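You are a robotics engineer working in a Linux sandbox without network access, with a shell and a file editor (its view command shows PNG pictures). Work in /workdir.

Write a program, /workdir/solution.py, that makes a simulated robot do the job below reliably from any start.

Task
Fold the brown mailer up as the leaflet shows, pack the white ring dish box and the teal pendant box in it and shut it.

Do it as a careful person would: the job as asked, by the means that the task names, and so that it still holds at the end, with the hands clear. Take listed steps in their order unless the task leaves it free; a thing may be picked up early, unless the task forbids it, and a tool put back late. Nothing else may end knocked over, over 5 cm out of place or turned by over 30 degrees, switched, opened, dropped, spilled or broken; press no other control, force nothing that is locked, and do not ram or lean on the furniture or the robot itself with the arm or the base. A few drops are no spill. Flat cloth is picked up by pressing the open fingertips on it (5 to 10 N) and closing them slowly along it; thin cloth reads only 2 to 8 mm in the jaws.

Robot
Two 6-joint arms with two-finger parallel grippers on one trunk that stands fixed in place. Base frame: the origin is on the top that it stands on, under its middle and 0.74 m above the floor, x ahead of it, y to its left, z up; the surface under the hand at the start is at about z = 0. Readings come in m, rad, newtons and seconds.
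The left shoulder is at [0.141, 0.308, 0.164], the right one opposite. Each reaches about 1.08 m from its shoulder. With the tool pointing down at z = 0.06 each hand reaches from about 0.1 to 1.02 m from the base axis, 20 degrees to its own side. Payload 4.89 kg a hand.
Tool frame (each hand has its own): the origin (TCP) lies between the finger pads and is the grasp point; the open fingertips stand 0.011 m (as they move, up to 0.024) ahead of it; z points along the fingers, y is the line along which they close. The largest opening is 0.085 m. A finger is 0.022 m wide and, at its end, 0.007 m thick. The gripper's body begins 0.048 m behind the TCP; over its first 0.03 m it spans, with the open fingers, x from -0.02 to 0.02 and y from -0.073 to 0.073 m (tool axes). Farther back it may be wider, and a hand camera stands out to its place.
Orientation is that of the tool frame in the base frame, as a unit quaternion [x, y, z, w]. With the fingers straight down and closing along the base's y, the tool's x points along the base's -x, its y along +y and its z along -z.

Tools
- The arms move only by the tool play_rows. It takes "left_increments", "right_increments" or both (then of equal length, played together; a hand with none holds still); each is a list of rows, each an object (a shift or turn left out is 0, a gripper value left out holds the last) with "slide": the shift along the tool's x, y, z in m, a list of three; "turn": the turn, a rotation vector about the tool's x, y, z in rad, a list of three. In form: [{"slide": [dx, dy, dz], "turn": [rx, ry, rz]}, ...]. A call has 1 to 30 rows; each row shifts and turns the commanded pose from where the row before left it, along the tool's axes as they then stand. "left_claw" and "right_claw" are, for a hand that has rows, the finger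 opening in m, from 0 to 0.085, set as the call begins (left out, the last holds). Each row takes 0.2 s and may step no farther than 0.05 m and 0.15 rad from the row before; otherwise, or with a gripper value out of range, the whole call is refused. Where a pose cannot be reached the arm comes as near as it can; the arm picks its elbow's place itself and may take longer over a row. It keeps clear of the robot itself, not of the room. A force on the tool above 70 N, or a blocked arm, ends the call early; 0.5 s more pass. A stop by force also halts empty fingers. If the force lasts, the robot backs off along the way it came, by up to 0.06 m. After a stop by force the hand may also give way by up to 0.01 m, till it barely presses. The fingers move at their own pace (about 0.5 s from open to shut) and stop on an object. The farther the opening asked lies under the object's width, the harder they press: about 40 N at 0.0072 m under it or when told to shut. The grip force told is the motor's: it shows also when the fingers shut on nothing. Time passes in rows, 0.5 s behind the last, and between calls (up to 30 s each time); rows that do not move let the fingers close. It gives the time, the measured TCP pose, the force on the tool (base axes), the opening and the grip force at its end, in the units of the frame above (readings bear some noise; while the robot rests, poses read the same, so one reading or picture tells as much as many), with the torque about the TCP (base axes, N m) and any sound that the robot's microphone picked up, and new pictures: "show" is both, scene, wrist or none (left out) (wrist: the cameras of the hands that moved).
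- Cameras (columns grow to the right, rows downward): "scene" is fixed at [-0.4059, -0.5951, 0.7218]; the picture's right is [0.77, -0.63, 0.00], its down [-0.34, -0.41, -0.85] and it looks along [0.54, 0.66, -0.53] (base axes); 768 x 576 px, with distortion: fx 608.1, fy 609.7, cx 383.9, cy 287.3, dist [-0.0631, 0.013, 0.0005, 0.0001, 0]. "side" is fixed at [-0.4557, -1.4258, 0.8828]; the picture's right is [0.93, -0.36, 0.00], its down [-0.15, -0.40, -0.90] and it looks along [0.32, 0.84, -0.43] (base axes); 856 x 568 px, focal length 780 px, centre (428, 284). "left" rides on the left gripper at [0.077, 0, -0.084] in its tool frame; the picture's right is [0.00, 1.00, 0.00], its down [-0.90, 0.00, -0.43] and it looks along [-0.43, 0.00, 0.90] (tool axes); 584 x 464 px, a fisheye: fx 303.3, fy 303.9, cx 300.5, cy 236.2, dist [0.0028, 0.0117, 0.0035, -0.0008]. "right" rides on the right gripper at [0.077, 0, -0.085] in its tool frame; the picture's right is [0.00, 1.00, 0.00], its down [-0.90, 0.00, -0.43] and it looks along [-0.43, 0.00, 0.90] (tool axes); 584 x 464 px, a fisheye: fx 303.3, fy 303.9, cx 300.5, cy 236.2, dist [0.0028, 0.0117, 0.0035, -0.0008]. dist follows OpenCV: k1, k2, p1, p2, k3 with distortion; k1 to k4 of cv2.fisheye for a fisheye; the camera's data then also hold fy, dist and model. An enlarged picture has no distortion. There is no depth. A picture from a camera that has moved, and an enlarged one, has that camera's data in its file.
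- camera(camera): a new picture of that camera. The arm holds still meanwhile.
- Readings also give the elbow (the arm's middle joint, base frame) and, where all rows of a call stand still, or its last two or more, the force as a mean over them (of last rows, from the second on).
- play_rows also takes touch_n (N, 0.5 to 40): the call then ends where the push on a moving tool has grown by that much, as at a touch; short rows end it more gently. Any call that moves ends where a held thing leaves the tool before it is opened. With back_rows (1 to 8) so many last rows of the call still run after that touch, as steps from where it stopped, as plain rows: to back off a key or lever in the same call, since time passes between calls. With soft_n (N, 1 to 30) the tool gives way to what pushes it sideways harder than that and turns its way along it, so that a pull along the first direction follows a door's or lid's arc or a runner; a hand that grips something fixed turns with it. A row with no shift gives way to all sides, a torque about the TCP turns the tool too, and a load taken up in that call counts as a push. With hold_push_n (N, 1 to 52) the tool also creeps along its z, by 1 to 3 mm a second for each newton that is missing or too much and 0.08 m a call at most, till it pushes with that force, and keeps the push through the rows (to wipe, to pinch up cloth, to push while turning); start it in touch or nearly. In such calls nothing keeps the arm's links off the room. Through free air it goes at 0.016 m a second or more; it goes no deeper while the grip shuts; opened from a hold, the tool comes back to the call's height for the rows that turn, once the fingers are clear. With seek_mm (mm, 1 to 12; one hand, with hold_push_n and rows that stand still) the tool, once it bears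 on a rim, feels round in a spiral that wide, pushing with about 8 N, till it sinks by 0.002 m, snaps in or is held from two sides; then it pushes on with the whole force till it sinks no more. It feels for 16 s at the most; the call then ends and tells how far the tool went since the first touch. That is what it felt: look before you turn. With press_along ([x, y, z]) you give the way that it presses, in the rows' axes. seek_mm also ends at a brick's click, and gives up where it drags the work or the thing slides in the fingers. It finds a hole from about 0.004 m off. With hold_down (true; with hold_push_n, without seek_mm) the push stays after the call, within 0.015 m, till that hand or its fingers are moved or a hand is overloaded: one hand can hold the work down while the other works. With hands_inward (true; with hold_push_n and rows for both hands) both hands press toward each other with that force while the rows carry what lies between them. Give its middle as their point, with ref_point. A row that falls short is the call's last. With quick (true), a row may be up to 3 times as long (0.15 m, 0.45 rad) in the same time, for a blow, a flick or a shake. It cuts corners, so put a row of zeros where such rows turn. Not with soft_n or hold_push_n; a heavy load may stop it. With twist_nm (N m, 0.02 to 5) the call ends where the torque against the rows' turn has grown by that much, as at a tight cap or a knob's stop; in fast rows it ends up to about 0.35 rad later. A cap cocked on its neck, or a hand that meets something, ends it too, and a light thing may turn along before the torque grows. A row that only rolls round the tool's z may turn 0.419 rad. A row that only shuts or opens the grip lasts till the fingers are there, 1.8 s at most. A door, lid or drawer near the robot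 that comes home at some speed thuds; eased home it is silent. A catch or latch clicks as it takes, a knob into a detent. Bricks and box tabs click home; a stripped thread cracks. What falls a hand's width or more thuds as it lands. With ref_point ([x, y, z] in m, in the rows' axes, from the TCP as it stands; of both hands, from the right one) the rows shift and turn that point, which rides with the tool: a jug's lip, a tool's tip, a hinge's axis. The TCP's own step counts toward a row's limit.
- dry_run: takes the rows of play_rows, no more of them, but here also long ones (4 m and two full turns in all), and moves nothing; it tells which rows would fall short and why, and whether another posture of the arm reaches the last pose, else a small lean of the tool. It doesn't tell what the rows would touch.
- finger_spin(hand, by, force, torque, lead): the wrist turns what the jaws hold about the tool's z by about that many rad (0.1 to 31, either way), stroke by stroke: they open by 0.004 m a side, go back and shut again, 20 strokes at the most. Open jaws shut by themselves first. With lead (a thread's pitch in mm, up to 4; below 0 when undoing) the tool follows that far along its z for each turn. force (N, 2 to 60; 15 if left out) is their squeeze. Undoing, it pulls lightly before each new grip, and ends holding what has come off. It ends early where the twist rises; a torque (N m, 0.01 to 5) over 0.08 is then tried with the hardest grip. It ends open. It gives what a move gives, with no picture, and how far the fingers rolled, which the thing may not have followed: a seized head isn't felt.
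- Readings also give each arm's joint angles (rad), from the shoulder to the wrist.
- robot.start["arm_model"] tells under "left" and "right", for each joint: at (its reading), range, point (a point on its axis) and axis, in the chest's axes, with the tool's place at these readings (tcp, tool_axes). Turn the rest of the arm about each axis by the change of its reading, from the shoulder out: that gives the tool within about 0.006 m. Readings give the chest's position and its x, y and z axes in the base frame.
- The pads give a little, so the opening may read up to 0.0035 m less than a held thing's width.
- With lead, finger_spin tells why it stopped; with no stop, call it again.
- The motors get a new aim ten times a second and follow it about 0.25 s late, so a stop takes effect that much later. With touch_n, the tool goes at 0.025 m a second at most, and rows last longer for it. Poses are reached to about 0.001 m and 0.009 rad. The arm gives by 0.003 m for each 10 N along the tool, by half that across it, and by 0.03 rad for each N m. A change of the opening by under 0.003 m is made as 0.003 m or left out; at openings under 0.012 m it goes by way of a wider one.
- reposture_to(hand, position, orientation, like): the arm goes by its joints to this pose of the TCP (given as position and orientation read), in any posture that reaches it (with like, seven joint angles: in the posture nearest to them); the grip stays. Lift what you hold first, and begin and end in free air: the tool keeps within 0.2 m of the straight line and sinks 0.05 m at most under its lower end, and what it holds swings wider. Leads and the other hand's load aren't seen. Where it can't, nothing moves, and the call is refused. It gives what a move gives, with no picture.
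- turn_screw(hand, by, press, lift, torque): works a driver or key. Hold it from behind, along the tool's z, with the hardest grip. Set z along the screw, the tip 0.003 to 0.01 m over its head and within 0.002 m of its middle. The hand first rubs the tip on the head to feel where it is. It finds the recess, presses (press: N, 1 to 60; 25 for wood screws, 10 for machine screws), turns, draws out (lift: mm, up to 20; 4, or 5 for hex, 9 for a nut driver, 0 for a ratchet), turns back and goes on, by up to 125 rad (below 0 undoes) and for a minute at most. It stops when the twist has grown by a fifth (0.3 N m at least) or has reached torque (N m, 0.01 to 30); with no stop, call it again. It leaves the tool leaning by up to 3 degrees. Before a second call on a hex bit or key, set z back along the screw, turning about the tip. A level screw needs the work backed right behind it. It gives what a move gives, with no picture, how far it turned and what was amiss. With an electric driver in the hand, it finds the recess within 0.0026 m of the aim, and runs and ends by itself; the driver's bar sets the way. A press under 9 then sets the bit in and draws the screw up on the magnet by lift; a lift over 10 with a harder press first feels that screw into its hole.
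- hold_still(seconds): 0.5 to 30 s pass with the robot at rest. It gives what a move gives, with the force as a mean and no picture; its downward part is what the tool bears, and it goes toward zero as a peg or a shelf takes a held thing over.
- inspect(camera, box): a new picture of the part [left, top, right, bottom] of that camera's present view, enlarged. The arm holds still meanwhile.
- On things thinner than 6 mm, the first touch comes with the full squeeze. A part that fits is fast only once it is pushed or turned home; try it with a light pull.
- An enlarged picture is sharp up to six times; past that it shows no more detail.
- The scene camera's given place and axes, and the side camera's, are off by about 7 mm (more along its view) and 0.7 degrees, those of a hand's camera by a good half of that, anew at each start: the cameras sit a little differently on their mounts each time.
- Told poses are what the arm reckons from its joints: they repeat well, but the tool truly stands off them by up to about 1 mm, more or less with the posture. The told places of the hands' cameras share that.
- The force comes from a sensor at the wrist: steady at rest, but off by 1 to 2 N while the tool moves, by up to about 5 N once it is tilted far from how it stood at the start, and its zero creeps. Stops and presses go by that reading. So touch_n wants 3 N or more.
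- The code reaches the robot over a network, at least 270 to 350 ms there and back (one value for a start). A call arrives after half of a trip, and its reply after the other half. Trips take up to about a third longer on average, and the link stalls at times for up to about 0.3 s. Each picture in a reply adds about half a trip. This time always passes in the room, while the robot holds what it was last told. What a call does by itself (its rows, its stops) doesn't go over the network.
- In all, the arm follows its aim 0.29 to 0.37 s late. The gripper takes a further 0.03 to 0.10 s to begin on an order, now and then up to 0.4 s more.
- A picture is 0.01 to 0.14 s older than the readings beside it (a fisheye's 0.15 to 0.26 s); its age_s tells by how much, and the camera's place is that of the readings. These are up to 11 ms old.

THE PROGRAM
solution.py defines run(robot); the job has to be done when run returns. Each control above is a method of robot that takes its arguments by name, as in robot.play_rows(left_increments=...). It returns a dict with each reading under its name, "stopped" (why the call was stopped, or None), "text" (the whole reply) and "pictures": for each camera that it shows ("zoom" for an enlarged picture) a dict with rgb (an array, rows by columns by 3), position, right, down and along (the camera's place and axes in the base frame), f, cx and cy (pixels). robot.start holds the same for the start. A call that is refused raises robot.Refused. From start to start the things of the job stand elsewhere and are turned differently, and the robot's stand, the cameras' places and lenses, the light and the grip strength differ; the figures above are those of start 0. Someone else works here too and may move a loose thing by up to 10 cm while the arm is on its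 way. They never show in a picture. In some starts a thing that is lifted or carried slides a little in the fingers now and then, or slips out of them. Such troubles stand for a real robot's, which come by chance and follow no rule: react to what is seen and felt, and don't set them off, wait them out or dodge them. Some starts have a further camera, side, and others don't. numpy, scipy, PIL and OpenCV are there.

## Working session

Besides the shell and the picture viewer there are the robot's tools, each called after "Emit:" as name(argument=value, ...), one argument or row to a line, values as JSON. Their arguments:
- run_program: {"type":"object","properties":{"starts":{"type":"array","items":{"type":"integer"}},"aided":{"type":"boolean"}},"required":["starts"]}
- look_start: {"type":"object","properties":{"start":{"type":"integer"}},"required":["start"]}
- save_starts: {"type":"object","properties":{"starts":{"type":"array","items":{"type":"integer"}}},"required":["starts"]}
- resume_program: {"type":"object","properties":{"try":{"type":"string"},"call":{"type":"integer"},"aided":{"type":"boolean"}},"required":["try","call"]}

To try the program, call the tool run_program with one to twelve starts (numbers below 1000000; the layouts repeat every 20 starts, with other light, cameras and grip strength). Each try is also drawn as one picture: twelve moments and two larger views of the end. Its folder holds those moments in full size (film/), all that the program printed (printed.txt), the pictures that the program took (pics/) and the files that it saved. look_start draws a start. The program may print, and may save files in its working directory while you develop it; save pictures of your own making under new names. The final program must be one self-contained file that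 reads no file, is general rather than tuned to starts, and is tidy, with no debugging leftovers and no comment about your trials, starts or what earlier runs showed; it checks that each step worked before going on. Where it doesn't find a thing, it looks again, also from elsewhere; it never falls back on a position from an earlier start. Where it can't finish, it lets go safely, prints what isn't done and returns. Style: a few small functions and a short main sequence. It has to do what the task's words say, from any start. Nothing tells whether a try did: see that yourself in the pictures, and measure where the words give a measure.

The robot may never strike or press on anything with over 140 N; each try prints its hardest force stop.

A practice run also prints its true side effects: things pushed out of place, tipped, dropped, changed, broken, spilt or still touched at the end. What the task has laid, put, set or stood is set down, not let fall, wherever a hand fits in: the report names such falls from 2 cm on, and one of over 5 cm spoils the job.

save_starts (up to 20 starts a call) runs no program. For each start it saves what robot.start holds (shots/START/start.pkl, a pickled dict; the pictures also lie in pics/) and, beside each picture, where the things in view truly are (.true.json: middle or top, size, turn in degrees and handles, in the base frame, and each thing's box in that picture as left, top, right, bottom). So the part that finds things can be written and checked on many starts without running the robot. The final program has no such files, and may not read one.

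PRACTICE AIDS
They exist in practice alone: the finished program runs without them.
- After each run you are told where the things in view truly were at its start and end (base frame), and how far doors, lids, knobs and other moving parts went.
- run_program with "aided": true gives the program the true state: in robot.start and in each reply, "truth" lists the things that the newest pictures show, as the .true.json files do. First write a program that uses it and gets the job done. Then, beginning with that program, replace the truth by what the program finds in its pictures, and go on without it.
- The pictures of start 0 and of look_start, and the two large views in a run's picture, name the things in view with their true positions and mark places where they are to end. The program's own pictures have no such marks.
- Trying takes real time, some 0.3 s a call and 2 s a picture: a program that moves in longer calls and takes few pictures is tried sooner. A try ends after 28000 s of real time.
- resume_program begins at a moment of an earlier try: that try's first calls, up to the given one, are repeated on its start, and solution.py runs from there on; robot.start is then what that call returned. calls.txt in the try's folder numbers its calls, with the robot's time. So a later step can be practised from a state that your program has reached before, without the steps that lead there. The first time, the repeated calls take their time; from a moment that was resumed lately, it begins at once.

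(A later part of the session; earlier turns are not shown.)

Emit:
run_program(
  starts=[171,166,176,162,164,165,167,175,178,160],
  aided=true,
)

```text
start 171: the program ran to its end; ended at 356 s after 127 calls; force stops 0; side effects: none; picture: runs/058_start171/film.png
truly, at the start (base frame, m): brown mailer middle [0.062, 0.203, 0.002], turned -81.0 degrees; white ring dish box middle [0.254, -0.11, 0.01], turned -175.0 degrees; brown mailer inside top [0.066, 0.204, 0.003], turned -81.0 degrees; teal pendant box middle [0.198, -0.328, 0.009], turned 79.0 degrees; mailer leaflet middle [0.496, 0.142, 0.133], turned -75.0 degrees; brown mailer tuck flap middle [0.302, 0.242, 0.002], turned to -0.0 degrees (shut 90.0, open 0.0)
truly, at the end (base frame, m): brown mailer middle [0.211, -0.119, 0.002], turned -90.0 degrees; white ring dish box middle [0.484, -0.159, 0.01], turned -90.0 degrees; brown mailer inside top [0.215, -0.119, 0.004], turned -90.0 degrees; teal pendant box middle [0.341, -0.401, 0.009], turned 90.0 degrees; brown mailer right lid wing middle [0.273, -0.219, 0.114], turned to 0.3 degrees (shut 90.0, open 0.0); brown mailer left lid wing middle [0.271, -0.02, 0.116], turned to 1.0 degrees (shut 90.0, open 0.0); brown mailer tuck flap middle [0.269, -0.12, 0.192], turned to 16.0 degrees (shut 90.0, open 0.0); brown mailer lid middle [0.272, -0.12, 0.115], turned to 1.3 degrees (shut 90.0, open 0.0); brown mailer left front ear middle [0.155, -0.012, 0.033], turned to 1.2 degrees (shut 90.0, open 0.0); brown mailer right back ear middle [0.269, -0.227, 0.031], turned to -6.5 degrees (shut 90.0, open 0.0); brown mailer left back ear middle [0.268, -0.011, 0.033], turned to -7.0 degrees (shut 90.0, open 0.0); brown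 mailer left wall top middle [0.21, 0.035, 0.002], turned to 2.3 degrees (shut 90.0, open 0.0); brown mailer left outer wall middle [0.21, 0.001, 0.002], turned to -2.0 degrees (shut 90.0, open 0.0); brown mailer left inner wall middle [0.21, 0.069, 0.003], turned to 1.2 degrees (shut 90.0, open 0.0); brown mailer right front ear middle [0.155, -0.228, 0.031], turned to -0.9 degrees (shut 90.0, open 0.0); brown mailer right inner wall middle [0.212, -0.307, 0.002], turned to -0.1 degrees (shut 90.0, open 0.0)
truly, parts that move: brown mailer tuck flap turns from 90 (shut) to 0 (open) degrees: -0 at the start, -10.2 to 85 on the way, 16 at the end; brown mailer right lid wing turns from 90 (shut) to 0 (open) degrees: 0 at the start, 0 to 0.4 on the way, 0.3 at the end; brown mailer lid turns from 90 (shut) to 0 (open) degrees: -0 at the start, -0.1 to 7.7 on the way, 1.3 at the end; brown mailer right back ear turns from 90 (shut) to 0 (open) degrees: 0 at the start, -17.9 to 0.2 on the way, -6.5 at the end; brown mailer back wall turns from 90 (shut) to 0 (open) degrees: -0 at the start, -0.1 to 144.1 on the way, 85.2 at the end; brown mailer left lid wing turns from 90 (shut) to 0 (open) degrees: 0 at the start, 0 to 1.1 on the way, 1 at the end; brown mailer right outer wall turns from 90 (shut) to 0 (open) degrees: -0 at the start, -0 to 0.6 on the way, 0.5 at the end; brown mailer right wall top turns from 90 (shut) to 0 (open) degrees: 0 at the start, 0 to 0.1 on the way, 0.1 at the end
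Stopped: until. Not done: fold_w; fold_s; fold_w; pack_b; shut_m.

start 166: the program ran to its end; ended at 353 s after 125 calls; force stops 0; side effects: none; picture: runs/058_start166/film.png
truly, at the start (base frame, m): brown mailer middle [0.042, 0.173, 0.002], turned -101.0 degrees; white ring dish box middle [0.327, -0.124, 0.01], turned 128.0 degrees; brown mailer inside top [0.046, 0.173, 0.003], turned -101.0 degrees; teal pendant box middle [0.064, -0.136, 0.009], turned 58.0 degrees; mailer leaflet middle [0.484, 0.227, 0.133], turned -96.0 degrees; brown mailer tuck flap middle [0.281, 0.125, 0.002], turned to -0.0 degrees (shut 90.0, open 0.0); brown mailer lid middle [0.204, 0.141, 0.002], turned to -0.0 degrees (shut 90.0, open 0.0); brown mailer right lid wing middle [0.185, 0.043, 0.002], turned to 0.0 degrees (shut 90.0, open 0.0); brown mailer left lid wing middle [0.224, 0.239, 0.002], turned to 0.0 degrees (shut 90.0, open 0.0); brown mailer back wall middle [0.124, 0.157, 0.002], turned to -0.0 degrees (shut 90.0, open 0.0); brown mailer right back ear middle [0.101, 0.051, 0.002], turned to 0.0 degrees (shut 90.0, open 0.0); brown mailer left back ear middle [0.144, 0.263, 0.002], turned to 0.0 degrees (shut 90.0, open 0.0)
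truly, at the end (base frame, m): brown mailer middle [0.21, -0.117, 0.002], turned -90.0 degrees; white ring dish box middle [0.484, -0.159, 0.01], turned -90.0 degrees; brown mailer inside top [0.214, -0.117, 0.004], turned -90.0 degrees; teal pendant box middle [-0.044, -0.158, 0.009], turned 180.0 degrees; brown mailer right lid wing middle [0.272, -0.217, 0.114], turned to 0.7 degrees (shut 90.0, open 0.0); brown mailer left lid wing middle [0.27, -0.018, 0.116], turned to 0.7 degrees (shut 90.0, open 0.0); brown mailer tuck flap middle [0.269, -0.118, 0.192], turned to 15.2 degrees (shut 90.0, open 0.0); brown mailer lid middle [0.271, -0.118, 0.115], turned to 1.3 degrees (shut 90.0, open 0.0); brown mailer right back ear middle [0.269, -0.225, 0.031], turned to -7.0 degrees (shut 90.0, open 0.0); brown mailer left front ear middle [0.153, -0.01, 0.032], turned to -1.4 degrees (shut 90.0, open 0.0); brown mailer left back ear middle [0.267, -0.009, 0.032], turned to -7.2 degrees (shut 90.0, open 0.0); brown mailer left wall top middle [0.209, 0.036, 0.002], turned to 1.8 degrees (shut 90.0, open 0.0); brown mailer left outer wall middle [0.209, 0.002, 0.002], turned to -1.6 degrees (shut 90.0, open 0.0); brown mailer left inner wall middle [0.209, 0.07, 0.003], turned to 1.2 degrees (shut 90.0, open 0.0); brown mailer right front ear middle [0.155, -0.226, 0.031], turned to -0.9 degrees (shut 90.0, open 0.0); brown mailer right wall top middle [0.212, -0.271, 0.002], turned to 0.0 degrees (shut 90.0, open 0.0)
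truly, parts that move: brown mailer tuck flap turns from 90 (shut) to 0 (open) degrees: -0 at the start, -10.6 to 83.3 on the way, 15.2 at the end; brown mailer lid turns from 90 (shut) to 0 (open) degrees: -0 at the start, -0.1 to 7.1 on the way, 1.3 at the end; brown mailer right lid wing turns from 90 (shut) to 0 (open) degrees: 0 at the start, 0 to 0.8 on the way, 0.7 at the end; brown mailer left lid wing turns from 90 (shut) to 0 (open) degrees: 0 at the start, 0 to 0.8 on the way, 0.7 at the end; brown mailer back wall turns from 90 (shut) to 0 (open) degrees: -0 at the start, -0 to 144.2 on the way, 85.3 at the end; brown mailer right back ear turns from 90 (shut) to 0 (open) degrees: 0 at the start, -18.3 to 0.5 on the way, -7 at the end; brown mailer left back ear turns from 90 (shut) to 0 (open) degrees: 0 at the start, -18.3 to 0.9 on the way, -7.2 at the end; brown mailer right outer wall turns from 90 (shut) to 0 (open) degrees: -0 at the start, -0 to 0.9 on the way, 0.4 at the end
Stopped: until. Not done: fold_w; fold_s; fold_w; pack_b; shut_m.

start 176: the program ran to its end; ended at 359 s after 125 calls; force stops 0; side effects: none; picture: runs/058_start176/film.png
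truly, at the start (base frame, m): brown mailer middle [0.116, 0.208, 0.002], turned -75.0 degrees; white ring dish box middle [0.358, -0.023, 0.01], turned 103.0 degrees; brown mailer inside top [0.12, 0.209, 0.003], turned -75.0 degrees; teal pendant box middle [0.153, -0.145, 0.009], turned -168.0 degrees; mailer leaflet middle [0.507, 0.288, 0.133], turned -86.0 degrees; brown mailer right lid wing middle [0.302, 0.155, 0.002], turned to 0.0 degrees (shut 90.0, open 0.0); brown mailer right back ear middle [0.224, 0.125, 0.002], turned to 0.0 degrees (shut 90.0, open 0.0); brown mailer left lid wing middle [0.25, 0.347, 0.002], turned to 0.0 degrees (shut 90.0, open 0.0); brown mailer tuck flap middle [0.352, 0.271, 0.002], turned to -0.0 degrees (shut 90.0, open 0.0); brown mailer right inner wall middle [0.165, 0.026, 0.002], turned to 0.0 degrees (shut 90.0, open 0.0); brown mailer right wall top middle [0.157, 0.059, 0.002], turned to 0.0 degrees (shut 90.0, open 0.0); brown mailer lid middle [0.276, 0.251, 0.002], turned to -0.0 degrees (shut 90.0, open 0.0); brown mailer right outer wall middle [0.148, 0.092, 0.002], turned to -0.0 degrees (shut 90.0, open 0.0); brown mailer back wall middle [0.197, 0.229, 0.002], turned to -0.0 degrees (shut 90.0, open 0.0); brown mailer left back ear middle [0.167, 0.333, 0.002], turned to 0.0 degrees (shut 90.0, open 0.0)
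truly, at the end (base frame, m): brown mailer middle [0.208, -0.118, 0.002], turned -90.0 degrees; white ring dish box middle [0.485, -0.161, 0.01], turned -90.0 degrees; brown mailer inside top [0.212, -0.118, 0.004], turned -90.0 degrees; teal pendant box middle [0.376, -0.328, 0.009], turned 0.0 degrees; brown mailer right lid wing middle [0.271, -0.218, 0.114], turned to 0.3 degrees (shut 90.0, open 0.0); brown mailer left lid wing middle [0.271, -0.019, 0.115], turned to 1.0 degrees (shut 90.0, open 0.0); brown mailer tuck flap middle [0.269, -0.119, 0.192], turned to 16.3 degrees (shut 90.0, open 0.0); brown mailer lid middle [0.271, -0.119, 0.114], turned to 1.3 degrees (shut 90.0, open 0.0); brown mailer right back ear middle [0.264, -0.226, 0.031], turned to -0.7 degrees (shut 90.0, open 0.0); brown mailer left back ear middle [0.264, -0.01, 0.032], turned to -1.3 degrees (shut 90.0, open 0.0); brown mailer left front ear middle [0.15, -0.01, 0.032], turned to -5.9 degrees (shut 90.0, open 0.0); brown mailer left wall top middle [0.208, 0.036, 0.002], turned to 2.0 degrees (shut 90.0, open 0.0); brown mailer left outer wall middle [0.208, 0.001, 0.002], turned to -1.2 degrees (shut 90.0, open 0.0); brown mailer left inner wall middle [0.208, 0.07, 0.003], turned to 1.2 degrees (shut 90.0, open 0.0); brown mailer right front ear middle [0.152, -0.226, 0.031], turned to -0.8 degrees (shut 90.0, open 0.0); brown mailer right wall top middle [0.208, -0.272, 0.002], turned to 0.1 degrees (shut 90.0, open 0.0)
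truly, parts that move: brown mailer right lid wing turns from 90 (shut) to 0 (open) degrees: 0 at the start, 0 to 0.4 on the way, 0.3 at the end; brown mailer right back ear turns from 90 (shut) to 0 (open) degrees: 0 at the start, -14 to 0.2 on the way, -0.7 at the end; brown mailer left lid wing turns from 90 (shut) to 0 (open) degrees: 0 at the start, 0 to 1.1 on the way, 1 at the end; brown mailer tuck flap turns from 90 (shut) to 0 (open) degrees: -0 at the start, -10.2 to 84.5 on the way, 16.3 at the end; brown mailer right inner wall turns from 90 (shut) to 0 (open) degrees: 0 at the start, -0.1 to 0 on the way, -0.1 at the end; brown mailer right wall top turns from 90 (shut) to 0 (open) degrees: 0 at the start, 0 to 0.1 on the way, 0.1 at the end; brown mailer lid turns from 90 (shut) to 0 (open) degrees: -0 at the start, -0.1 to 6.6 on the way, 1.3 at the end; brown mailer right outer wall turns from 90 (shut) to 0 (open) degrees: -0 at the start, -0 to 0.8 on the way, 0.3 at the end
Stopped: until. Not done: fold_w; fold_s; fold_w; pack_b; shut_m.

start 162: the program ran to its end; ended at 346 s after 114 calls; force stops 0; side effects: none; picture: runs/058_start162/film.png
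truly, at the start (base frame, m): brown mailer middle [0.085, 0.219, 0.002], turned -72.0 degrees; white ring dish box middle [0.385, -0.321, 0.01], turned 115.0 degrees; brown mailer inside top [0.089, 0.22, 0.003], turned -72.0 degrees; teal pendant box middle [0.137, -0.196, 0.009], turned 88.0 degrees; mailer leaflet middle [0.499, 0.065, 0.133], turned -82.0 degrees; brown mailer tuck flap middle [0.317, 0.293, 0.002], turned to -0.0 degrees (shut 90.0, open 0.0); brown mailer lid middle [0.243, 0.269, 0.002], turned to -0.0 degrees (shut 90.0, open 0.0); brown mailer right lid wing middle [0.273, 0.174, 0.002], turned to 0.0 degrees (shut 90.0, open 0.0); brown mailer left lid wing middle [0.213, 0.364, 0.002], turned to 0.0 degrees (shut 90.0, open 0.0); brown mailer back wall middle [0.165, 0.244, 0.002], turned to -0.0 degrees (shut 90.0, open 0.0)
truly, at the end (base frame, m): brown mailer middle [0.209, -0.118, 0.002], turned -90.0 degrees; white ring dish box middle [0.385, -0.321, 0.01], turned 115.0 degrees; brown mailer inside top [0.213, -0.118, 0.003], turned -90.0 degrees; teal pendant box middle [0.46, -0.233, 0.009], turned -90.0 degrees; brown mailer right lid wing middle [0.272, -0.217, 0.114], turned to 0.4 degrees (shut 90.0, open 0.0); brown mailer left lid wing middle [0.271, -0.018, 0.114], turned to 1.0 degrees (shut 90.0, open 0.0); brown mailer tuck flap middle [0.271, -0.118, 0.192], turned to 15.4 degrees (shut 90.0, open 0.0); brown mailer lid middle [0.272, -0.118, 0.114], turned to 1.4 degrees (shut 90.0, open 0.0); brown mailer right back ear middle [0.266, -0.226, 0.031], turned to -0.6 degrees (shut 90.0, open 0.0); brown mailer left front ear middle [0.149, -0.01, 0.031], turned to -11.0 degrees (shut 90.0, open 0.0); brown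 mailer left back ear middle [0.265, -0.01, 0.031], turned to -1.3 degrees (shut 90.0, open 0.0); brown mailer left wall top middle [0.209, 0.036, 0.002], turned to 1.7 degrees (shut 90.0, open 0.0); brown mailer left outer wall middle [0.209, 0.002, 0.002], turned to -0.3 degrees (shut 90.0, open 0.0); brown mailer left inner wall middle [0.209, 0.07, 0.003], turned to 1.2 degrees (shut 90.0, open 0.0); brown mailer right front ear middle [0.154, -0.226, 0.031], turned to -0.8 degrees (shut 90.0, open 0.0); brown mailer right inner wall middle [0.21, -0.305, 0.002], turned to -0.0 degrees (shut 90.0, open 0.0)
truly, parts that move: brown mailer tuck flap turns from 90 (shut) to 0 (open) degrees: -0 at the start, -10.7 to 84 on the way, 15.4 at the end; brown mailer lid turns from 90 (shut) to 0 (open) degrees: -0 at the start, -0.1 to 6.6 on the way, 1.4 at the end; brown mailer right lid wing turns from 90 (shut) to 0 (open) degrees: 0 at the start, 0 to 0.4 on the way, 0.4 at the end; brown mailer left lid wing turns from 90 (shut) to 0 (open) degrees: 0 at the start, 0 to 1.1 on the way, 1 at the end; brown mailer back wall turns from 90 (shut) to 0 (open) degrees: -0 at the start, -0 to 143.1 on the way, 84.4 at the end; brown mailer right back ear turns from 90 (shut) to 0 (open) degrees: 0 at the start, -14.5 to 0.2 on the way, -0.6 at the end; brown mailer right outer wall turns from 90 (shut) to 0 (open) degrees: -0 at the start, -0 to 0.5 on the way, 0.1 at the end; brown mailer right wall top turns from 90 (shut) to 0 (open) degrees: 0 at the start, 0 to 0 on the way, 0 at the end
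Stopped: until. Not done: fold_w; fold_s; fold_w; pack_b; shut_m.

start 164: the program ran to its end; ended at 524 s after 190 calls; force stops 0; side effects: none; picture: runs/058_start164/film.png
truly, at the start (base frame, m): brown mailer middle [0.044, 0.194, 0.002], turned -98.0 degrees; white ring dish box middle [0.184, -0.086, 0.01], turned -138.0 degrees; brown mailer inside top [0.048, 0.194, 0.003], turned -98.0 degrees; teal pendant box middle [0.152, -0.259, 0.009], turned 124.0 degrees; mailer leaflet middle [0.467, 0.12, 0.133], turned -79.0 degrees; brown mailer tuck flap middle [0.285, 0.161, 0.002], turned to -0.0 degrees (shut 90.0, open 0.0); brown mailer right lid wing middle [0.194, 0.073, 0.002], turned to 0.0 degrees (shut 90.0, open 0.0); brown mailer lid middle [0.208, 0.172, 0.002], turned to -0.0 degrees (shut 90.0, open 0.0); brown mailer left lid wing middle [0.221, 0.271, 0.002], turned to 0.0 degrees (shut 90.0, open 0.0)
truly, at the end (base frame, m): brown mailer middle [0.211, -0.12, 0.002], turned -89.0 degrees; white ring dish box middle [-0.032, -0.161, 0.01], turned -90.0 degrees; brown mailer inside top [0.215, -0.12, 0.003], turned -89.0 degrees; teal pendant box middle [0.364, -0.355, 0.009], turned -180.0 degrees; brown mailer right lid wing middle [0.27, -0.22, 0.114], turned to 0.8 degrees (shut 90.0, open 0.0); brown mailer left lid wing middle [0.268, -0.02, 0.115], turned to 0.7 degrees (shut 90.0, open 0.0); brown mailer tuck flap middle [0.265, -0.12, 0.192], turned to 15.9 degrees (shut 90.0, open 0.0); brown mailer lid middle [0.269, -0.12, 0.115], turned to 1.4 degrees (shut 90.0, open 0.0); brown mailer right back ear middle [0.27, -0.227, 0.031], turned to -8.8 degrees (shut 90.0, open 0.0); brown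 mailer left front ear middle [0.153, -0.013, 0.032], turned to -0.9 degrees (shut 90.0, open 0.0); brown mailer left back ear middle [0.268, -0.012, 0.032], turned to -8.8 degrees (shut 90.0, open 0.0); brown mailer left wall top middle [0.209, 0.034, 0.002], turned to 1.1 degrees (shut 90.0, open 0.0); brown mailer left outer wall middle [0.21, 0.0, 0.002], turned to -1.1 degrees (shut 90.0, open 0.0); brown mailer left inner wall middle [0.209, 0.068, 0.002], turned to 1.2 degrees (shut 90.0, open 0.0); brown mailer right front ear middle [0.155, -0.229, 0.031], turned to -0.9 degrees (shut 90.0, open 0.0); brown mailer right wall top middle [0.212, -0.274, 0.002], turned to 0.1 degrees (shut 90.0, open 0.0)
truly, parts that move: brown mailer tuck flap turns from 90 (shut) to 0 (open) degrees: -0 at the start, -9.8 to 83.7 on the way, 15.9 at the end; brown mailer right lid wing turns from 90 (shut) to 0 (open) degrees: 0 at the start, 0 to 1 on the way, 0.8 at the end; brown mailer lid turns from 90 (shut) to 0 (open) degrees: -0 at the start, -0 to 7.4 on the way, 1.4 at the end; brown mailer left lid wing turns from 90 (shut) to 0 (open) degrees: 0 at the start, 0 to 0.8 on the way, 0.7 at the end; brown mailer back wall turns from 90 (shut) to 0 (open) degrees: -0 at the start, -0.2 to 145.4 on the way, 86.3 at the end; brown mailer right back ear turns from 90 (shut) to 0 (open) degrees: 0 at the start, -21.3 to 0.8 on the way, -8.8 at the end; brown mailer left back ear turns from 90 (shut) to 0 (open) degrees: 0 at the start, -21.3 to 0.5 on the way, -8.8 at the end; brown mailer right outer wall turns from 90 (shut) to 0 (open) degrees: -0 at the start, -0 to 0.8 on the way, 0.3 at the end
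Stopped: until. Not done: fold_w; fold_s; fold_w; pack_b; shut_m.

start 165: the program ran to its end; ended at 524 s after 191 calls; force stops 0; side effects: none; picture: runs/058_start165/film.png
truly, at the start (base frame, m): brown mailer middle [0.113, 0.191, 0.002], turned -111.0 degrees; white ring dish box middle [0.218, -0.168, 0.01], turned -153.0 degrees; brown mailer inside top [0.117, 0.19, 0.003], turned -111.0 degrees; teal pendant box middle [0.179, -0.281, 0.009], turned -60.0 degrees; mailer leaflet middle [0.508, 0.22, 0.133], turned -99.0 degrees; brown mailer left lid wing middle [0.304, 0.225, 0.002], turned to 0.0 degrees (shut 90.0, open 0.0)
truly, at the end (base frame, m): brown mailer middle [0.211, -0.118, 0.002], turned -90.0 degrees; white ring dish box middle [0.376, -0.327, 0.01], turned -90.0 degrees; brown mailer inside top [0.215, -0.118, 0.003], turned -90.0 degrees; teal pendant box middle [0.472, -0.233, 0.009], turned 0.0 degrees; brown mailer right lid wing middle [0.275, -0.218, 0.114], turned to 0.9 degrees (shut 90.0, open 0.0); brown mailer left lid wing middle [0.274, -0.018, 0.115], turned to 0.5 degrees (shut 90.0, open 0.0); brown mailer tuck flap middle [0.274, -0.118, 0.192], turned to 15.5 degrees (shut 90.0, open 0.0); brown mailer lid middle [0.275, -0.118, 0.114], turned to 1.2 degrees (shut 90.0, open 0.0); brown mailer left front ear middle [0.155, -0.01, 0.032], turned to 0.7 degrees (shut 90.0, open 0.0); brown mailer left back ear middle [0.267, -0.009, 0.032], turned to -1.3 degrees (shut 90.0, open 0.0); brown mailer right back ear middle [0.268, -0.225, 0.031], turned to -0.7 degrees (shut 90.0, open 0.0); brown mailer left wall top middle [0.21, 0.036, 0.002], turned to 1.3 degrees (shut 90.0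, open 0.0); brown mailer left outer wall middle [0.21, 0.002, 0.002], turned to -1.2 degrees (shut 90.0, open 0.0); brown mailer left inner wall middle [0.21, 0.07, 0.002], turned to 1.2 degrees (shut 90.0, open 0.0); brown mailer right front ear middle [0.156, -0.226, 0.031], turned to -0.9 degrees (shut 90.0, open 0.0); brown mailer right inner wall middle [0.212, -0.305, 0.002], turned to -0.1 degrees (shut 90.0, open 0.0)
truly, parts that move: brown mailer left lid wing turns from 90 (shut) to 0 (open) degrees: 0 at the start, 0 to 0.7 on the way, 0.5 at the end; brown mailer lid turns from 90 (shut) to 0 (open) degrees: -0 at the start, -0.2 to 7.2 on the way, 1.2 at the end; brown mailer tuck flap turns from 90 (shut) to 0 (open) degrees: -0 at the start, -10.2 to 83.6 on the way, 15.5 at the end; brown mailer back wall turns from 90 (shut) to 0 (open) degrees: -0 at the start, -0.1 to 142.8 on the way, 84 at the end; brown mailer right lid wing turns from 90 (shut) to 0 (open) degrees: 0 at the start, 0 to 1.1 on the way, 0.9 at the end; brown mailer left back ear turns from 90 (shut) to 0 (open) degrees: 0 at the start, -13.9 to 0.6 on the way, -1.3 at the end; brown mailer right back ear turns from 90 (shut) to 0 (open) degrees: 0 at the start, -13.9 to 1 on the way, -0.7 at the end; brown mailer left outer wall turns from 90 (shut) to 0 (open) degrees: -0 at the start, -17.3 to 0.6 on the way, -1.2 at the end
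Stopped: until. Not done: fold_w; fold_s; fold_w; pack_b; shut_m.

start 167: the program ran to its end; ended at 483 s after 173 calls; force stops 0; side effects: none; picture: runs/058_start167/film.png
truly, at the start (base frame, m): brown mailer middle [0.147, -0.157, 0.002], turned 90.0 degrees; white ring dish box middle [0.065, 0.104, 0.012], turned -21.0 degrees; brown mailer inside top [0.143, -0.157, 0.003], turned 90.0 degrees; teal pendant box middle [0.217, 0.274, 0.009], turned 43.0 degrees
truly, at the end (base frame, m): brown mailer middle [0.212, 0.117, 0.002], turned -90.0 degrees; white ring dish box middle [-0.032, 0.152, 0.01], turned -90.0 degrees; brown mailer inside top [0.216, 0.117, 0.003], turned -90.0 degrees; teal pendant box middle [-0.14, 0.223, 0.009], turned 0.0 degrees; brown mailer left lid wing middle [0.273, 0.217, 0.114], turned to 0.5 degrees (shut 90.0, open 0.0); brown mailer right lid wing middle [0.272, 0.018, 0.115], turned to 1.0 degrees (shut 90.0, open 0.0); brown mailer tuck flap middle [0.27, 0.117, 0.192], turned to 15.0 degrees (shut 90.0, open 0.0); brown mailer lid middle [0.273, 0.117, 0.114], turned to 1.4 degrees (shut 90.0, open 0.0); brown mailer right front ear middle [0.155, 0.01, 0.031], turned to -1.3 degrees (shut 90.0, open 0.0); brown mailer left back ear middle [0.271, 0.225, 0.031], turned to -7.3 degrees (shut 90.0, open 0.0); brown mailer right back ear middle [0.27, 0.009, 0.031], turned to -8.0 degrees (shut 90.0, open 0.0); brown mailer right wall top middle [0.212, -0.036, 0.002], turned to 1.4 degrees (shut 90.0, open 0.0); brown mailer right outer wall middle [0.212, -0.002, 0.002], turned to -0.5 degrees (shut 90.0, open 0.0); brown mailer right inner wall middle [0.211, -0.07, 0.003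], turned to 1.2 degrees (shut 90.0, open 0.0); brown mailer left front ear middle [0.156, 0.226, 0.031], turned to -0.9 degrees (shut 90.0, open 0.0); brown mailer left inner wall middle [0.213, 0.305, 0.002], turned to -0.1 degrees (shut 90.0, open 0.0)
truly, parts that move: brown mailer right inner wall turns from 90 (shut) to 0 (open) degrees: 0 at the start, 0 to 2.1 on the way, 1.2 at the end; brown mailer right front ear turns from 90 (shut) to 0 (open) degrees: -0 at the start, -10.5 to -0 on the way, -1.3 at the end; brown mailer right wall top turns from 90 (shut) to 0 (open) degrees: -0 at the start, -0 to 16.1 on the way, 1.4 at the end; brown mailer right outer wall turns from 90 (shut) to 0 (open) degrees: -0 at the start, -15.9 to 0.5 on the way, -0.5 at the end; brown mailer right back ear turns from 90 (shut) to 0 (open) degrees: 0 at the start, -18.9 to 0.5 on the way, -8 at the end; brown mailer right lid wing turns from 90 (shut) to 0 (open) degrees: 0 at the start, 0 to 1.8 on the way, 1 at the end; brown mailer front wall turns from 90 (shut) to 0 (open) degrees: -0 at the start, -0 to 138.7 on the way, 82.6 at the end; brown mailer left front ear turns from 90 (shut) to 0 (open) degrees: -0 at the start, -5.6 to -0 on the way, -0.9 at the end
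Stopped: until. Not done: fold_w; fold_s; fold_w; pack_b; shut_m.

start 175: the program ran to its end; ended at 415 s after 144 calls; force stops 0; side effects: none; picture: runs/058_start175/film.png
truly, at the start (base frame, m): brown mailer middle [0.099, -0.203, 0.002], turned -121.0 degrees; white ring dish box middle [0.153, -0.697, 0.01], turned -24.0 degrees; brown mailer inside top [0.102, -0.205, 0.003], turned -121.0 degrees; teal pendant box middle [0.295, -0.612, 0.009], turned -174.0 degrees; mailer leaflet middle [0.454, -0.239, 0.133], turned -86.0 degrees; brown mailer left lid wing middle [0.292, -0.201, 0.002], turned to 0.0 degrees (shut 90.0, open 0.0); brown mailer left inner wall middle [0.194, -0.042, 0.002], turned to 0.0 degrees (shut 90.0, open 0.0); brown mailer left back ear middle [0.224, -0.152, 0.002], turned to 0.0 degrees (shut 90.0, open 0.0); brown mailer left wall top middle [0.177, -0.071, 0.002], turned to 0.0 degrees (shut 90.0, open 0.0); brown mailer left outer wall middle [0.159, -0.1, 0.002], turned to -0.0 degrees (shut 90.0, open 0.0); brown mailer tuck flap middle [0.308, -0.327, 0.002], turned to -0.0 degrees (shut 90.0, open 0.0); brown mailer lid middle [0.241, -0.287, 0.002], turned to -0.0 degrees (shut 90.0, open 0.0)
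truly, at the end (base frame, m): brown mailer middle [0.209, 0.116, 0.002], turned -90.0 degrees; white ring dish box middle [0.153, -0.697, 0.01], turned -24.0 degrees; brown mailer inside top [0.213, 0.116, 0.003], turned -90.0 degrees; teal pendant box middle [0.295, -0.612, 0.009], turned -174.0 degrees; brown mailer left lid wing middle [0.272, 0.216, 0.114], turned to 0.6 degrees (shut 90.0, open 0.0); brown mailer right lid wing middle [0.271, 0.016, 0.114], turned to 0.6 degrees (shut 90.0, open 0.0); brown mailer tuck flap middle [0.27, 0.116, 0.192], turned to 15.8 degrees (shut 90.0, open 0.0); brown mailer lid middle [0.272, 0.116, 0.114], turned to 1.3 degrees (shut 90.0, open 0.0); brown mailer left back ear middle [0.267, 0.224, 0.031], turned to -5.0 degrees (shut 90.0, open 0.0); brown mailer right front ear middle [0.153, 0.008, 0.031], turned to -1.3 degrees (shut 90.0, open 0.0); brown mailer right back ear middle [0.267, 0.008, 0.031], turned to -5.6 degrees (shut 90.0, open 0.0); brown mailer right wall top middle [0.209, -0.038, 0.002], turned to 0.8 degrees (shut 90.0, open 0.0); brown mailer right outer wall middle [0.209, -0.003, 0.002], turned to -0.2 degrees (shut 90.0, open 0.0); brown mailer right inner wall middle [0.209, -0.071, 0.003], turned to 1.2 degrees (shut 90.0, open 0.0); brown mailer left front ear middle [0.154, 0.224, 0.031], turned to -0.9 degrees (shut 90.0, open 0.0); brown mailer left inner wall middle [0.21, 0.304, 0.002], turned to -0.0 degrees (shut 90.0, open 0.0)
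truly, parts that move: brown mailer left lid wing turns from 90 (shut) to 0 (open) degrees: 0 at the start, 0 to 0.7 on the way, 0.6 at the end; brown mailer left inner wall turns from 90 (shut) to 0 (open) degrees: 0 at the start, 0 to 0 on the way, -0 at the end; brown mailer left back ear turns from 90 (shut) to 0 (open) degrees: 0 at the start, -16.3 to 0.4 on the way, -5 at the end; brown mailer left wall top turns from 90 (shut) to 0 (open) degrees: 0 at the start, 0 to 0 on the way, 0 at the end; brown mailer left outer wall turns from 90 (shut) to 0 (open) degrees: -0 at the start, -0 to 0.7 on the way, 0 at the end; brown mailer tuck flap turns from 90 (shut) to 0 (open) degrees: -0 at the start, -10.1 to 84.6 on the way, 15.8 at the end; brown mailer lid turns from 90 (shut) to 0 (open) degrees: -0 at the start, -0.1 to 6.5 on the way, 1.3 at the end; brown mailer left front ear turns from 90 (shut) to 0 (open) degrees: -0 at the start, -9.7 to -0 on the way, -0.9 at the end
Stopped: until. Not done: fold_w; fold_s; fold_w; pack_b; shut_m.

start 178: the program ran to its end; ended at 531 s after 190 calls; force stops 0; side effects: none; picture: runs/058_start178/film.png
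truly, at the start (base frame, m): brown mailer middle [0.039, 0.185, 0.002], turned -73.0 degrees; white ring dish box middle [0.287, -0.287, 0.01], turned -153.0 degrees; brown mailer inside top [0.043, 0.186, 0.003], turned -73.0 degrees; teal pendant box middle [0.277, -0.028, 0.009], turned -46.0 degrees; mailer leaflet middle [0.502, 0.249, 0.133], turned -77.0 degrees
truly, at the end (base frame, m): brown mailer middle [0.211, -0.118, 0.002], turned -90.0 degrees; white ring dish box middle [0.377, -0.327, 0.01], turned -90.0 degrees; brown mailer inside top [0.215, -0.118, 0.004], turned -90.0 degrees; teal pendant box middle [0.484, -0.16, 0.009], turned 0.0 degrees; brown mailer right lid wing middle [0.274, -0.218, 0.114], turned to 0.8 degrees (shut 90.0, open 0.0); brown mailer left lid wing middle [0.273, -0.019, 0.115], turned to 0.8 degrees (shut 90.0, open 0.0); brown mailer tuck flap middle [0.273, -0.119, 0.192], turned to 14.6 degrees (shut 90.0, open 0.0); brown mailer lid middle [0.274, -0.119, 0.115], turned to 1.3 degrees (shut 90.0, open 0.0); brown mailer left front ear middle [0.154, -0.011, 0.032], turned to -1.4 degrees (shut 90.0, open 0.0); brown mailer right back ear middle [0.267, -0.226, 0.031], turned to -0.7 degrees (shut 90.0, open 0.0); brown mailer left back ear middle [0.266, -0.01, 0.032], turned to -1.3 degrees (shut 90.0, open 0.0); brown mailer left wall top middle [0.21, 0.035, 0.002], turned to 2.2 degrees (shut 90.0, open 0.0); brown mailer left outer wall middle [0.21, 0.001, 0.002], turned to -1.4 degrees (shut 90.0, open 0.0); brown mailer left inner wall middle [0.21, 0.069, 0.003], turned to 1.2 degrees (shut 90.0, open 0.0); brown mailer right front ear middle [0.155, -0.227, 0.031], turned to -0.8 degrees (shut 90.0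, open 0.0); brown mailer right inner wall middle [0.212, -0.306, 0.002], turned to -0.1 degrees (shut 90.0, open 0.0)
truly, parts that move: brown mailer right lid wing turns from 90 (shut) to 0 (open) degrees: 0 at the start, 0 to 1.1 on the way, 0.8 at the end; brown mailer tuck flap turns from 90 (shut) to 0 (open) degrees: -0 at the start, -11.2 to 83.6 on the way, 14.6 at the end; brown mailer lid turns from 90 (shut) to 0 (open) degrees: -0 at the start, -0.3 to 6.8 on the way, 1.3 at the end; brown mailer right back ear turns from 90 (shut) to 0 (open) degrees: 0 at the start, -14.3 to 1.3 on the way, -0.7 at the end; brown mailer back wall turns from 90 (shut) to 0 (open) degrees: -0 at the start, -0.1 to 143 on the way, 84.2 at the end; brown mailer left lid wing turns from 90 (shut) to 0 (open) degrees: 0 at the start, 0 to 1 on the way, 0.8 at the end; brown mailer right outer wall turns from 90 (shut) to 0 (open) degrees: -0 at the start, -0.2 to 0.7 on the way, 0.4 at the end; brown mailer right wall top turns from 90 (shut) to 0 (open) degrees: 0 at the start, -0.6 to 0.1 on the way, 0.1 at the end
Stopped: until. Not done: fold_w; fold_s; fold_w; pack_b; shut_m.

start 160: the program ran to its end; ended at 335 s after 121 calls; force stops 0; side effects: none; picture: runs/058_start160/film.png
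truly, at the start (base frame, m): brown mailer middle [0.001, 0.211, 0.002], turned -82.0 degrees; white ring dish box middle [0.228, -0.122, 0.01], turned 6.0 degrees; brown mailer inside top [0.005, 0.211, 0.003], turned -82.0 degrees; teal pendant box middle [0.301, -0.309, 0.009], turned -127.0 degrees; mailer leaflet middle [0.381, 0.18, 0.133], turned -90.0 degrees; brown mailer tuck flap middle [0.242, 0.245, 0.002], turned to -0.0 degrees (shut 90.0, open 0.0); brown mailer left lid wing middle [0.151, 0.333, 0.002], turned to 0.0 degrees (shut 90.0, open 0.0); brown mailer right lid wing middle [0.179, 0.135, 0.002], turned to 0.0 degrees (shut 90.0, open 0.0); brown mailer lid middle [0.165, 0.234, 0.002], turned to -0.0 degrees (shut 90.0, open 0.0)
truly, at the end (base frame, m): brown mailer middle [0.194, -0.118, 0.003], turned -90.0 degrees; white ring dish box middle [0.436, -0.243, 0.01], turned 90.0 degrees; brown mailer inside top [0.198, -0.118, 0.005], turned -90.0 degrees; teal pendant box middle [0.341, -0.365, 0.009], turned -90.0 degrees; brown mailer right lid wing middle [0.255, -0.22, 0.114], turned to 0.4 degrees (shut 90.0, open 0.0); brown mailer left lid wing middle [0.256, -0.021, 0.117], turned to 1.0 degrees (shut 90.0, open 0.0); brown mailer tuck flap middle [0.253, -0.122, 0.193], turned to 15.5 degrees (shut 90.0, open 0.0); brown mailer lid middle [0.256, -0.121, 0.116], turned to 1.4 degrees (shut 90.0, open 0.0); brown mailer left front ear middle [0.138, -0.011, 0.034], turned to -1.4 degrees (shut 90.0, open 0.0); brown mailer left back ear middle [0.252, -0.011, 0.034], turned to -6.2 degrees (shut 90.0, open 0.0); brown mailer right back ear middle [0.251, -0.227, 0.031], turned to -5.9 degrees (shut 90.0, open 0.0); brown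 mailer left wall top middle [0.195, 0.035, 0.002], turned to 3.5 degrees (shut 90.0, open 0.0); brown mailer left outer wall middle [0.195, 0.001, 0.003], turned to -3.6 degrees (shut 90.0, open 0.0); brown mailer left inner wall middle [0.195, 0.069, 0.003], turned to 1.2 degrees (shut 90.0, open 0.0); brown mailer right front ear middle [0.137, -0.226, 0.031], turned to -0.9 degrees (shut 90.0, open 0.0); brown mailer right inner wall middle [0.193, -0.306, 0.002], turned to 0.1 degrees (shut 90.0, open 0.0)
truly, parts that move: brown mailer tuck flap turns from 90 (shut) to 0 (open) degrees: -0 at the start, -10.2 to 82.9 on the way, 15.5 at the end; brown mailer left lid wing turns from 90 (shut) to 0 (open) degrees: 0 at the start, 0 to 1.1 on the way, 1 at the end; brown mailer right lid wing turns from 90 (shut) to 0 (open) degrees: 0 at the start, 0 to 0.4 on the way, 0.4 at the end; brown mailer lid turns from 90 (shut) to 0 (open) degrees: -0 at the start, -0.1 to 7 on the way, 1.4 at the end; brown mailer right back ear turns from 90 (shut) to 0 (open) degrees: 0 at the start, -17.6 to 0.3 on the way, -5.9 at the end; brown mailer back wall turns from 90 (shut) to 0 (open) degrees: -0 at the start, -0 to 143.8 on the way, 85 at the end; brown mailer right outer wall turns from 90 (shut) to 0 (open) degrees: -0 at the start, -0 to 0.8 on the way, 0.8 at the end; brown mailer right wall top turns from 90 (shut) to 0 (open) degrees: 0 at the start, 0 to 0.1 on the way, 0.1 at the end
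Stopped: until. Not done: fold_w; fold_s; fold_w; pack_b; shut_m.
```

```bash
cd /workdir && cat mk && ls dev tmp && wc -l dev/{motion,card,room,see,scene,steps}.py && ls runs | tail -15
```

```text
#!/usr/bin/env python3
"""mk [-r try stage] [-o] [-u stage] [-f] [extra files] -> solution.py   (-o truth overrides looks, -f final: no harness)"""
import sys, pickle, os, py_compile, base64
os.chdir('/workdir')
a = sys.argv[1:]
def opt(k, n):
    if k not in a: return None
    i = a.index(k); v = a[i + 1:i + 1 + n]; del a[i:i + 1 + n]; return v or True
r, o, u, f = opt('-r', 2), opt('-o', 0), opt('-u', 1), opt('-f', 0)
src = "".join(open(f'dev/{n}.py').read() for n in ['motion', 'card', 'room', 'see', 'scene', 'steps'] + a)
if not f:
    res = None
    if r:
        raw = open(f'runs/{r[0]}/stage_{r[1]}.pkl', 'rb').read()
        res = dict(stage=r[1], n=pickle.loads(raw)['n'], state=base64.b64encode(raw).decode()); print('resume at call', res['n'])
    src += f"\nRESUME, OVERRIDE, UNTIL = {res!r}, {bool(o)}, {u and u[0]!r}\n" + open('dev/dbg.py').read()
open('solution.py', 'w').write(src)
py_compile.compile('solution.py', doraise=True)
dev:
base.py
cam.py
card.py
cl.py
data.py
dbg.py
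e1.py
e10.py
e11.py
e12.py
e13.py
e14.py
e2.py
e3.py
e4.py
e5.py
e6.py
e7.py
e8.py
e9.py
ed.py
good051
good053
inj.py
kin.py
lay.py
layouts.pkl
lg.py
m1.py
m2.py
m3.py
m4.py
m5.py
m6.py
m7.py
mock.py
motion.py
old
p1.py
p2.py
p3.py
p4.py
q1.py
q10.py
q11.py
q12.py
q13.py
q14.py
q15.py
q2.py
q3.py
q4.py
q5.py
q6.py
q7.py
q8.py
q9.py
room.py
rp.py
scene.py
see.py
steps.py
steps_v1.py
t1.py
t2.py
t3.py
t4.py
tri.sh
util.py

tmp:
a.png
casesa.pkl
casesb.pkl
flaps0.pkl
flaps1.pkl
g.py
m_a.txt
m_b.txt
ma.txt
mb.txt
o1.txt
o2.txt
peek.py
scene0.png
scene1.png
side0.png
side1.png
smoke
t144.png
t151.png
undef.py
  228 dev/motion.py
   58 dev/card.py
  121 dev/room.py
  227 dev/see.py
  118 dev/scene.py
  733 dev/steps.py
 1485 total
053_start159
054_start151
055_start151
056_start151
057_start151
058_start160
058_start162
058_start164
058_start165
058_start166
058_start167
058_start171
058_start175
058_start176
058_start178
```

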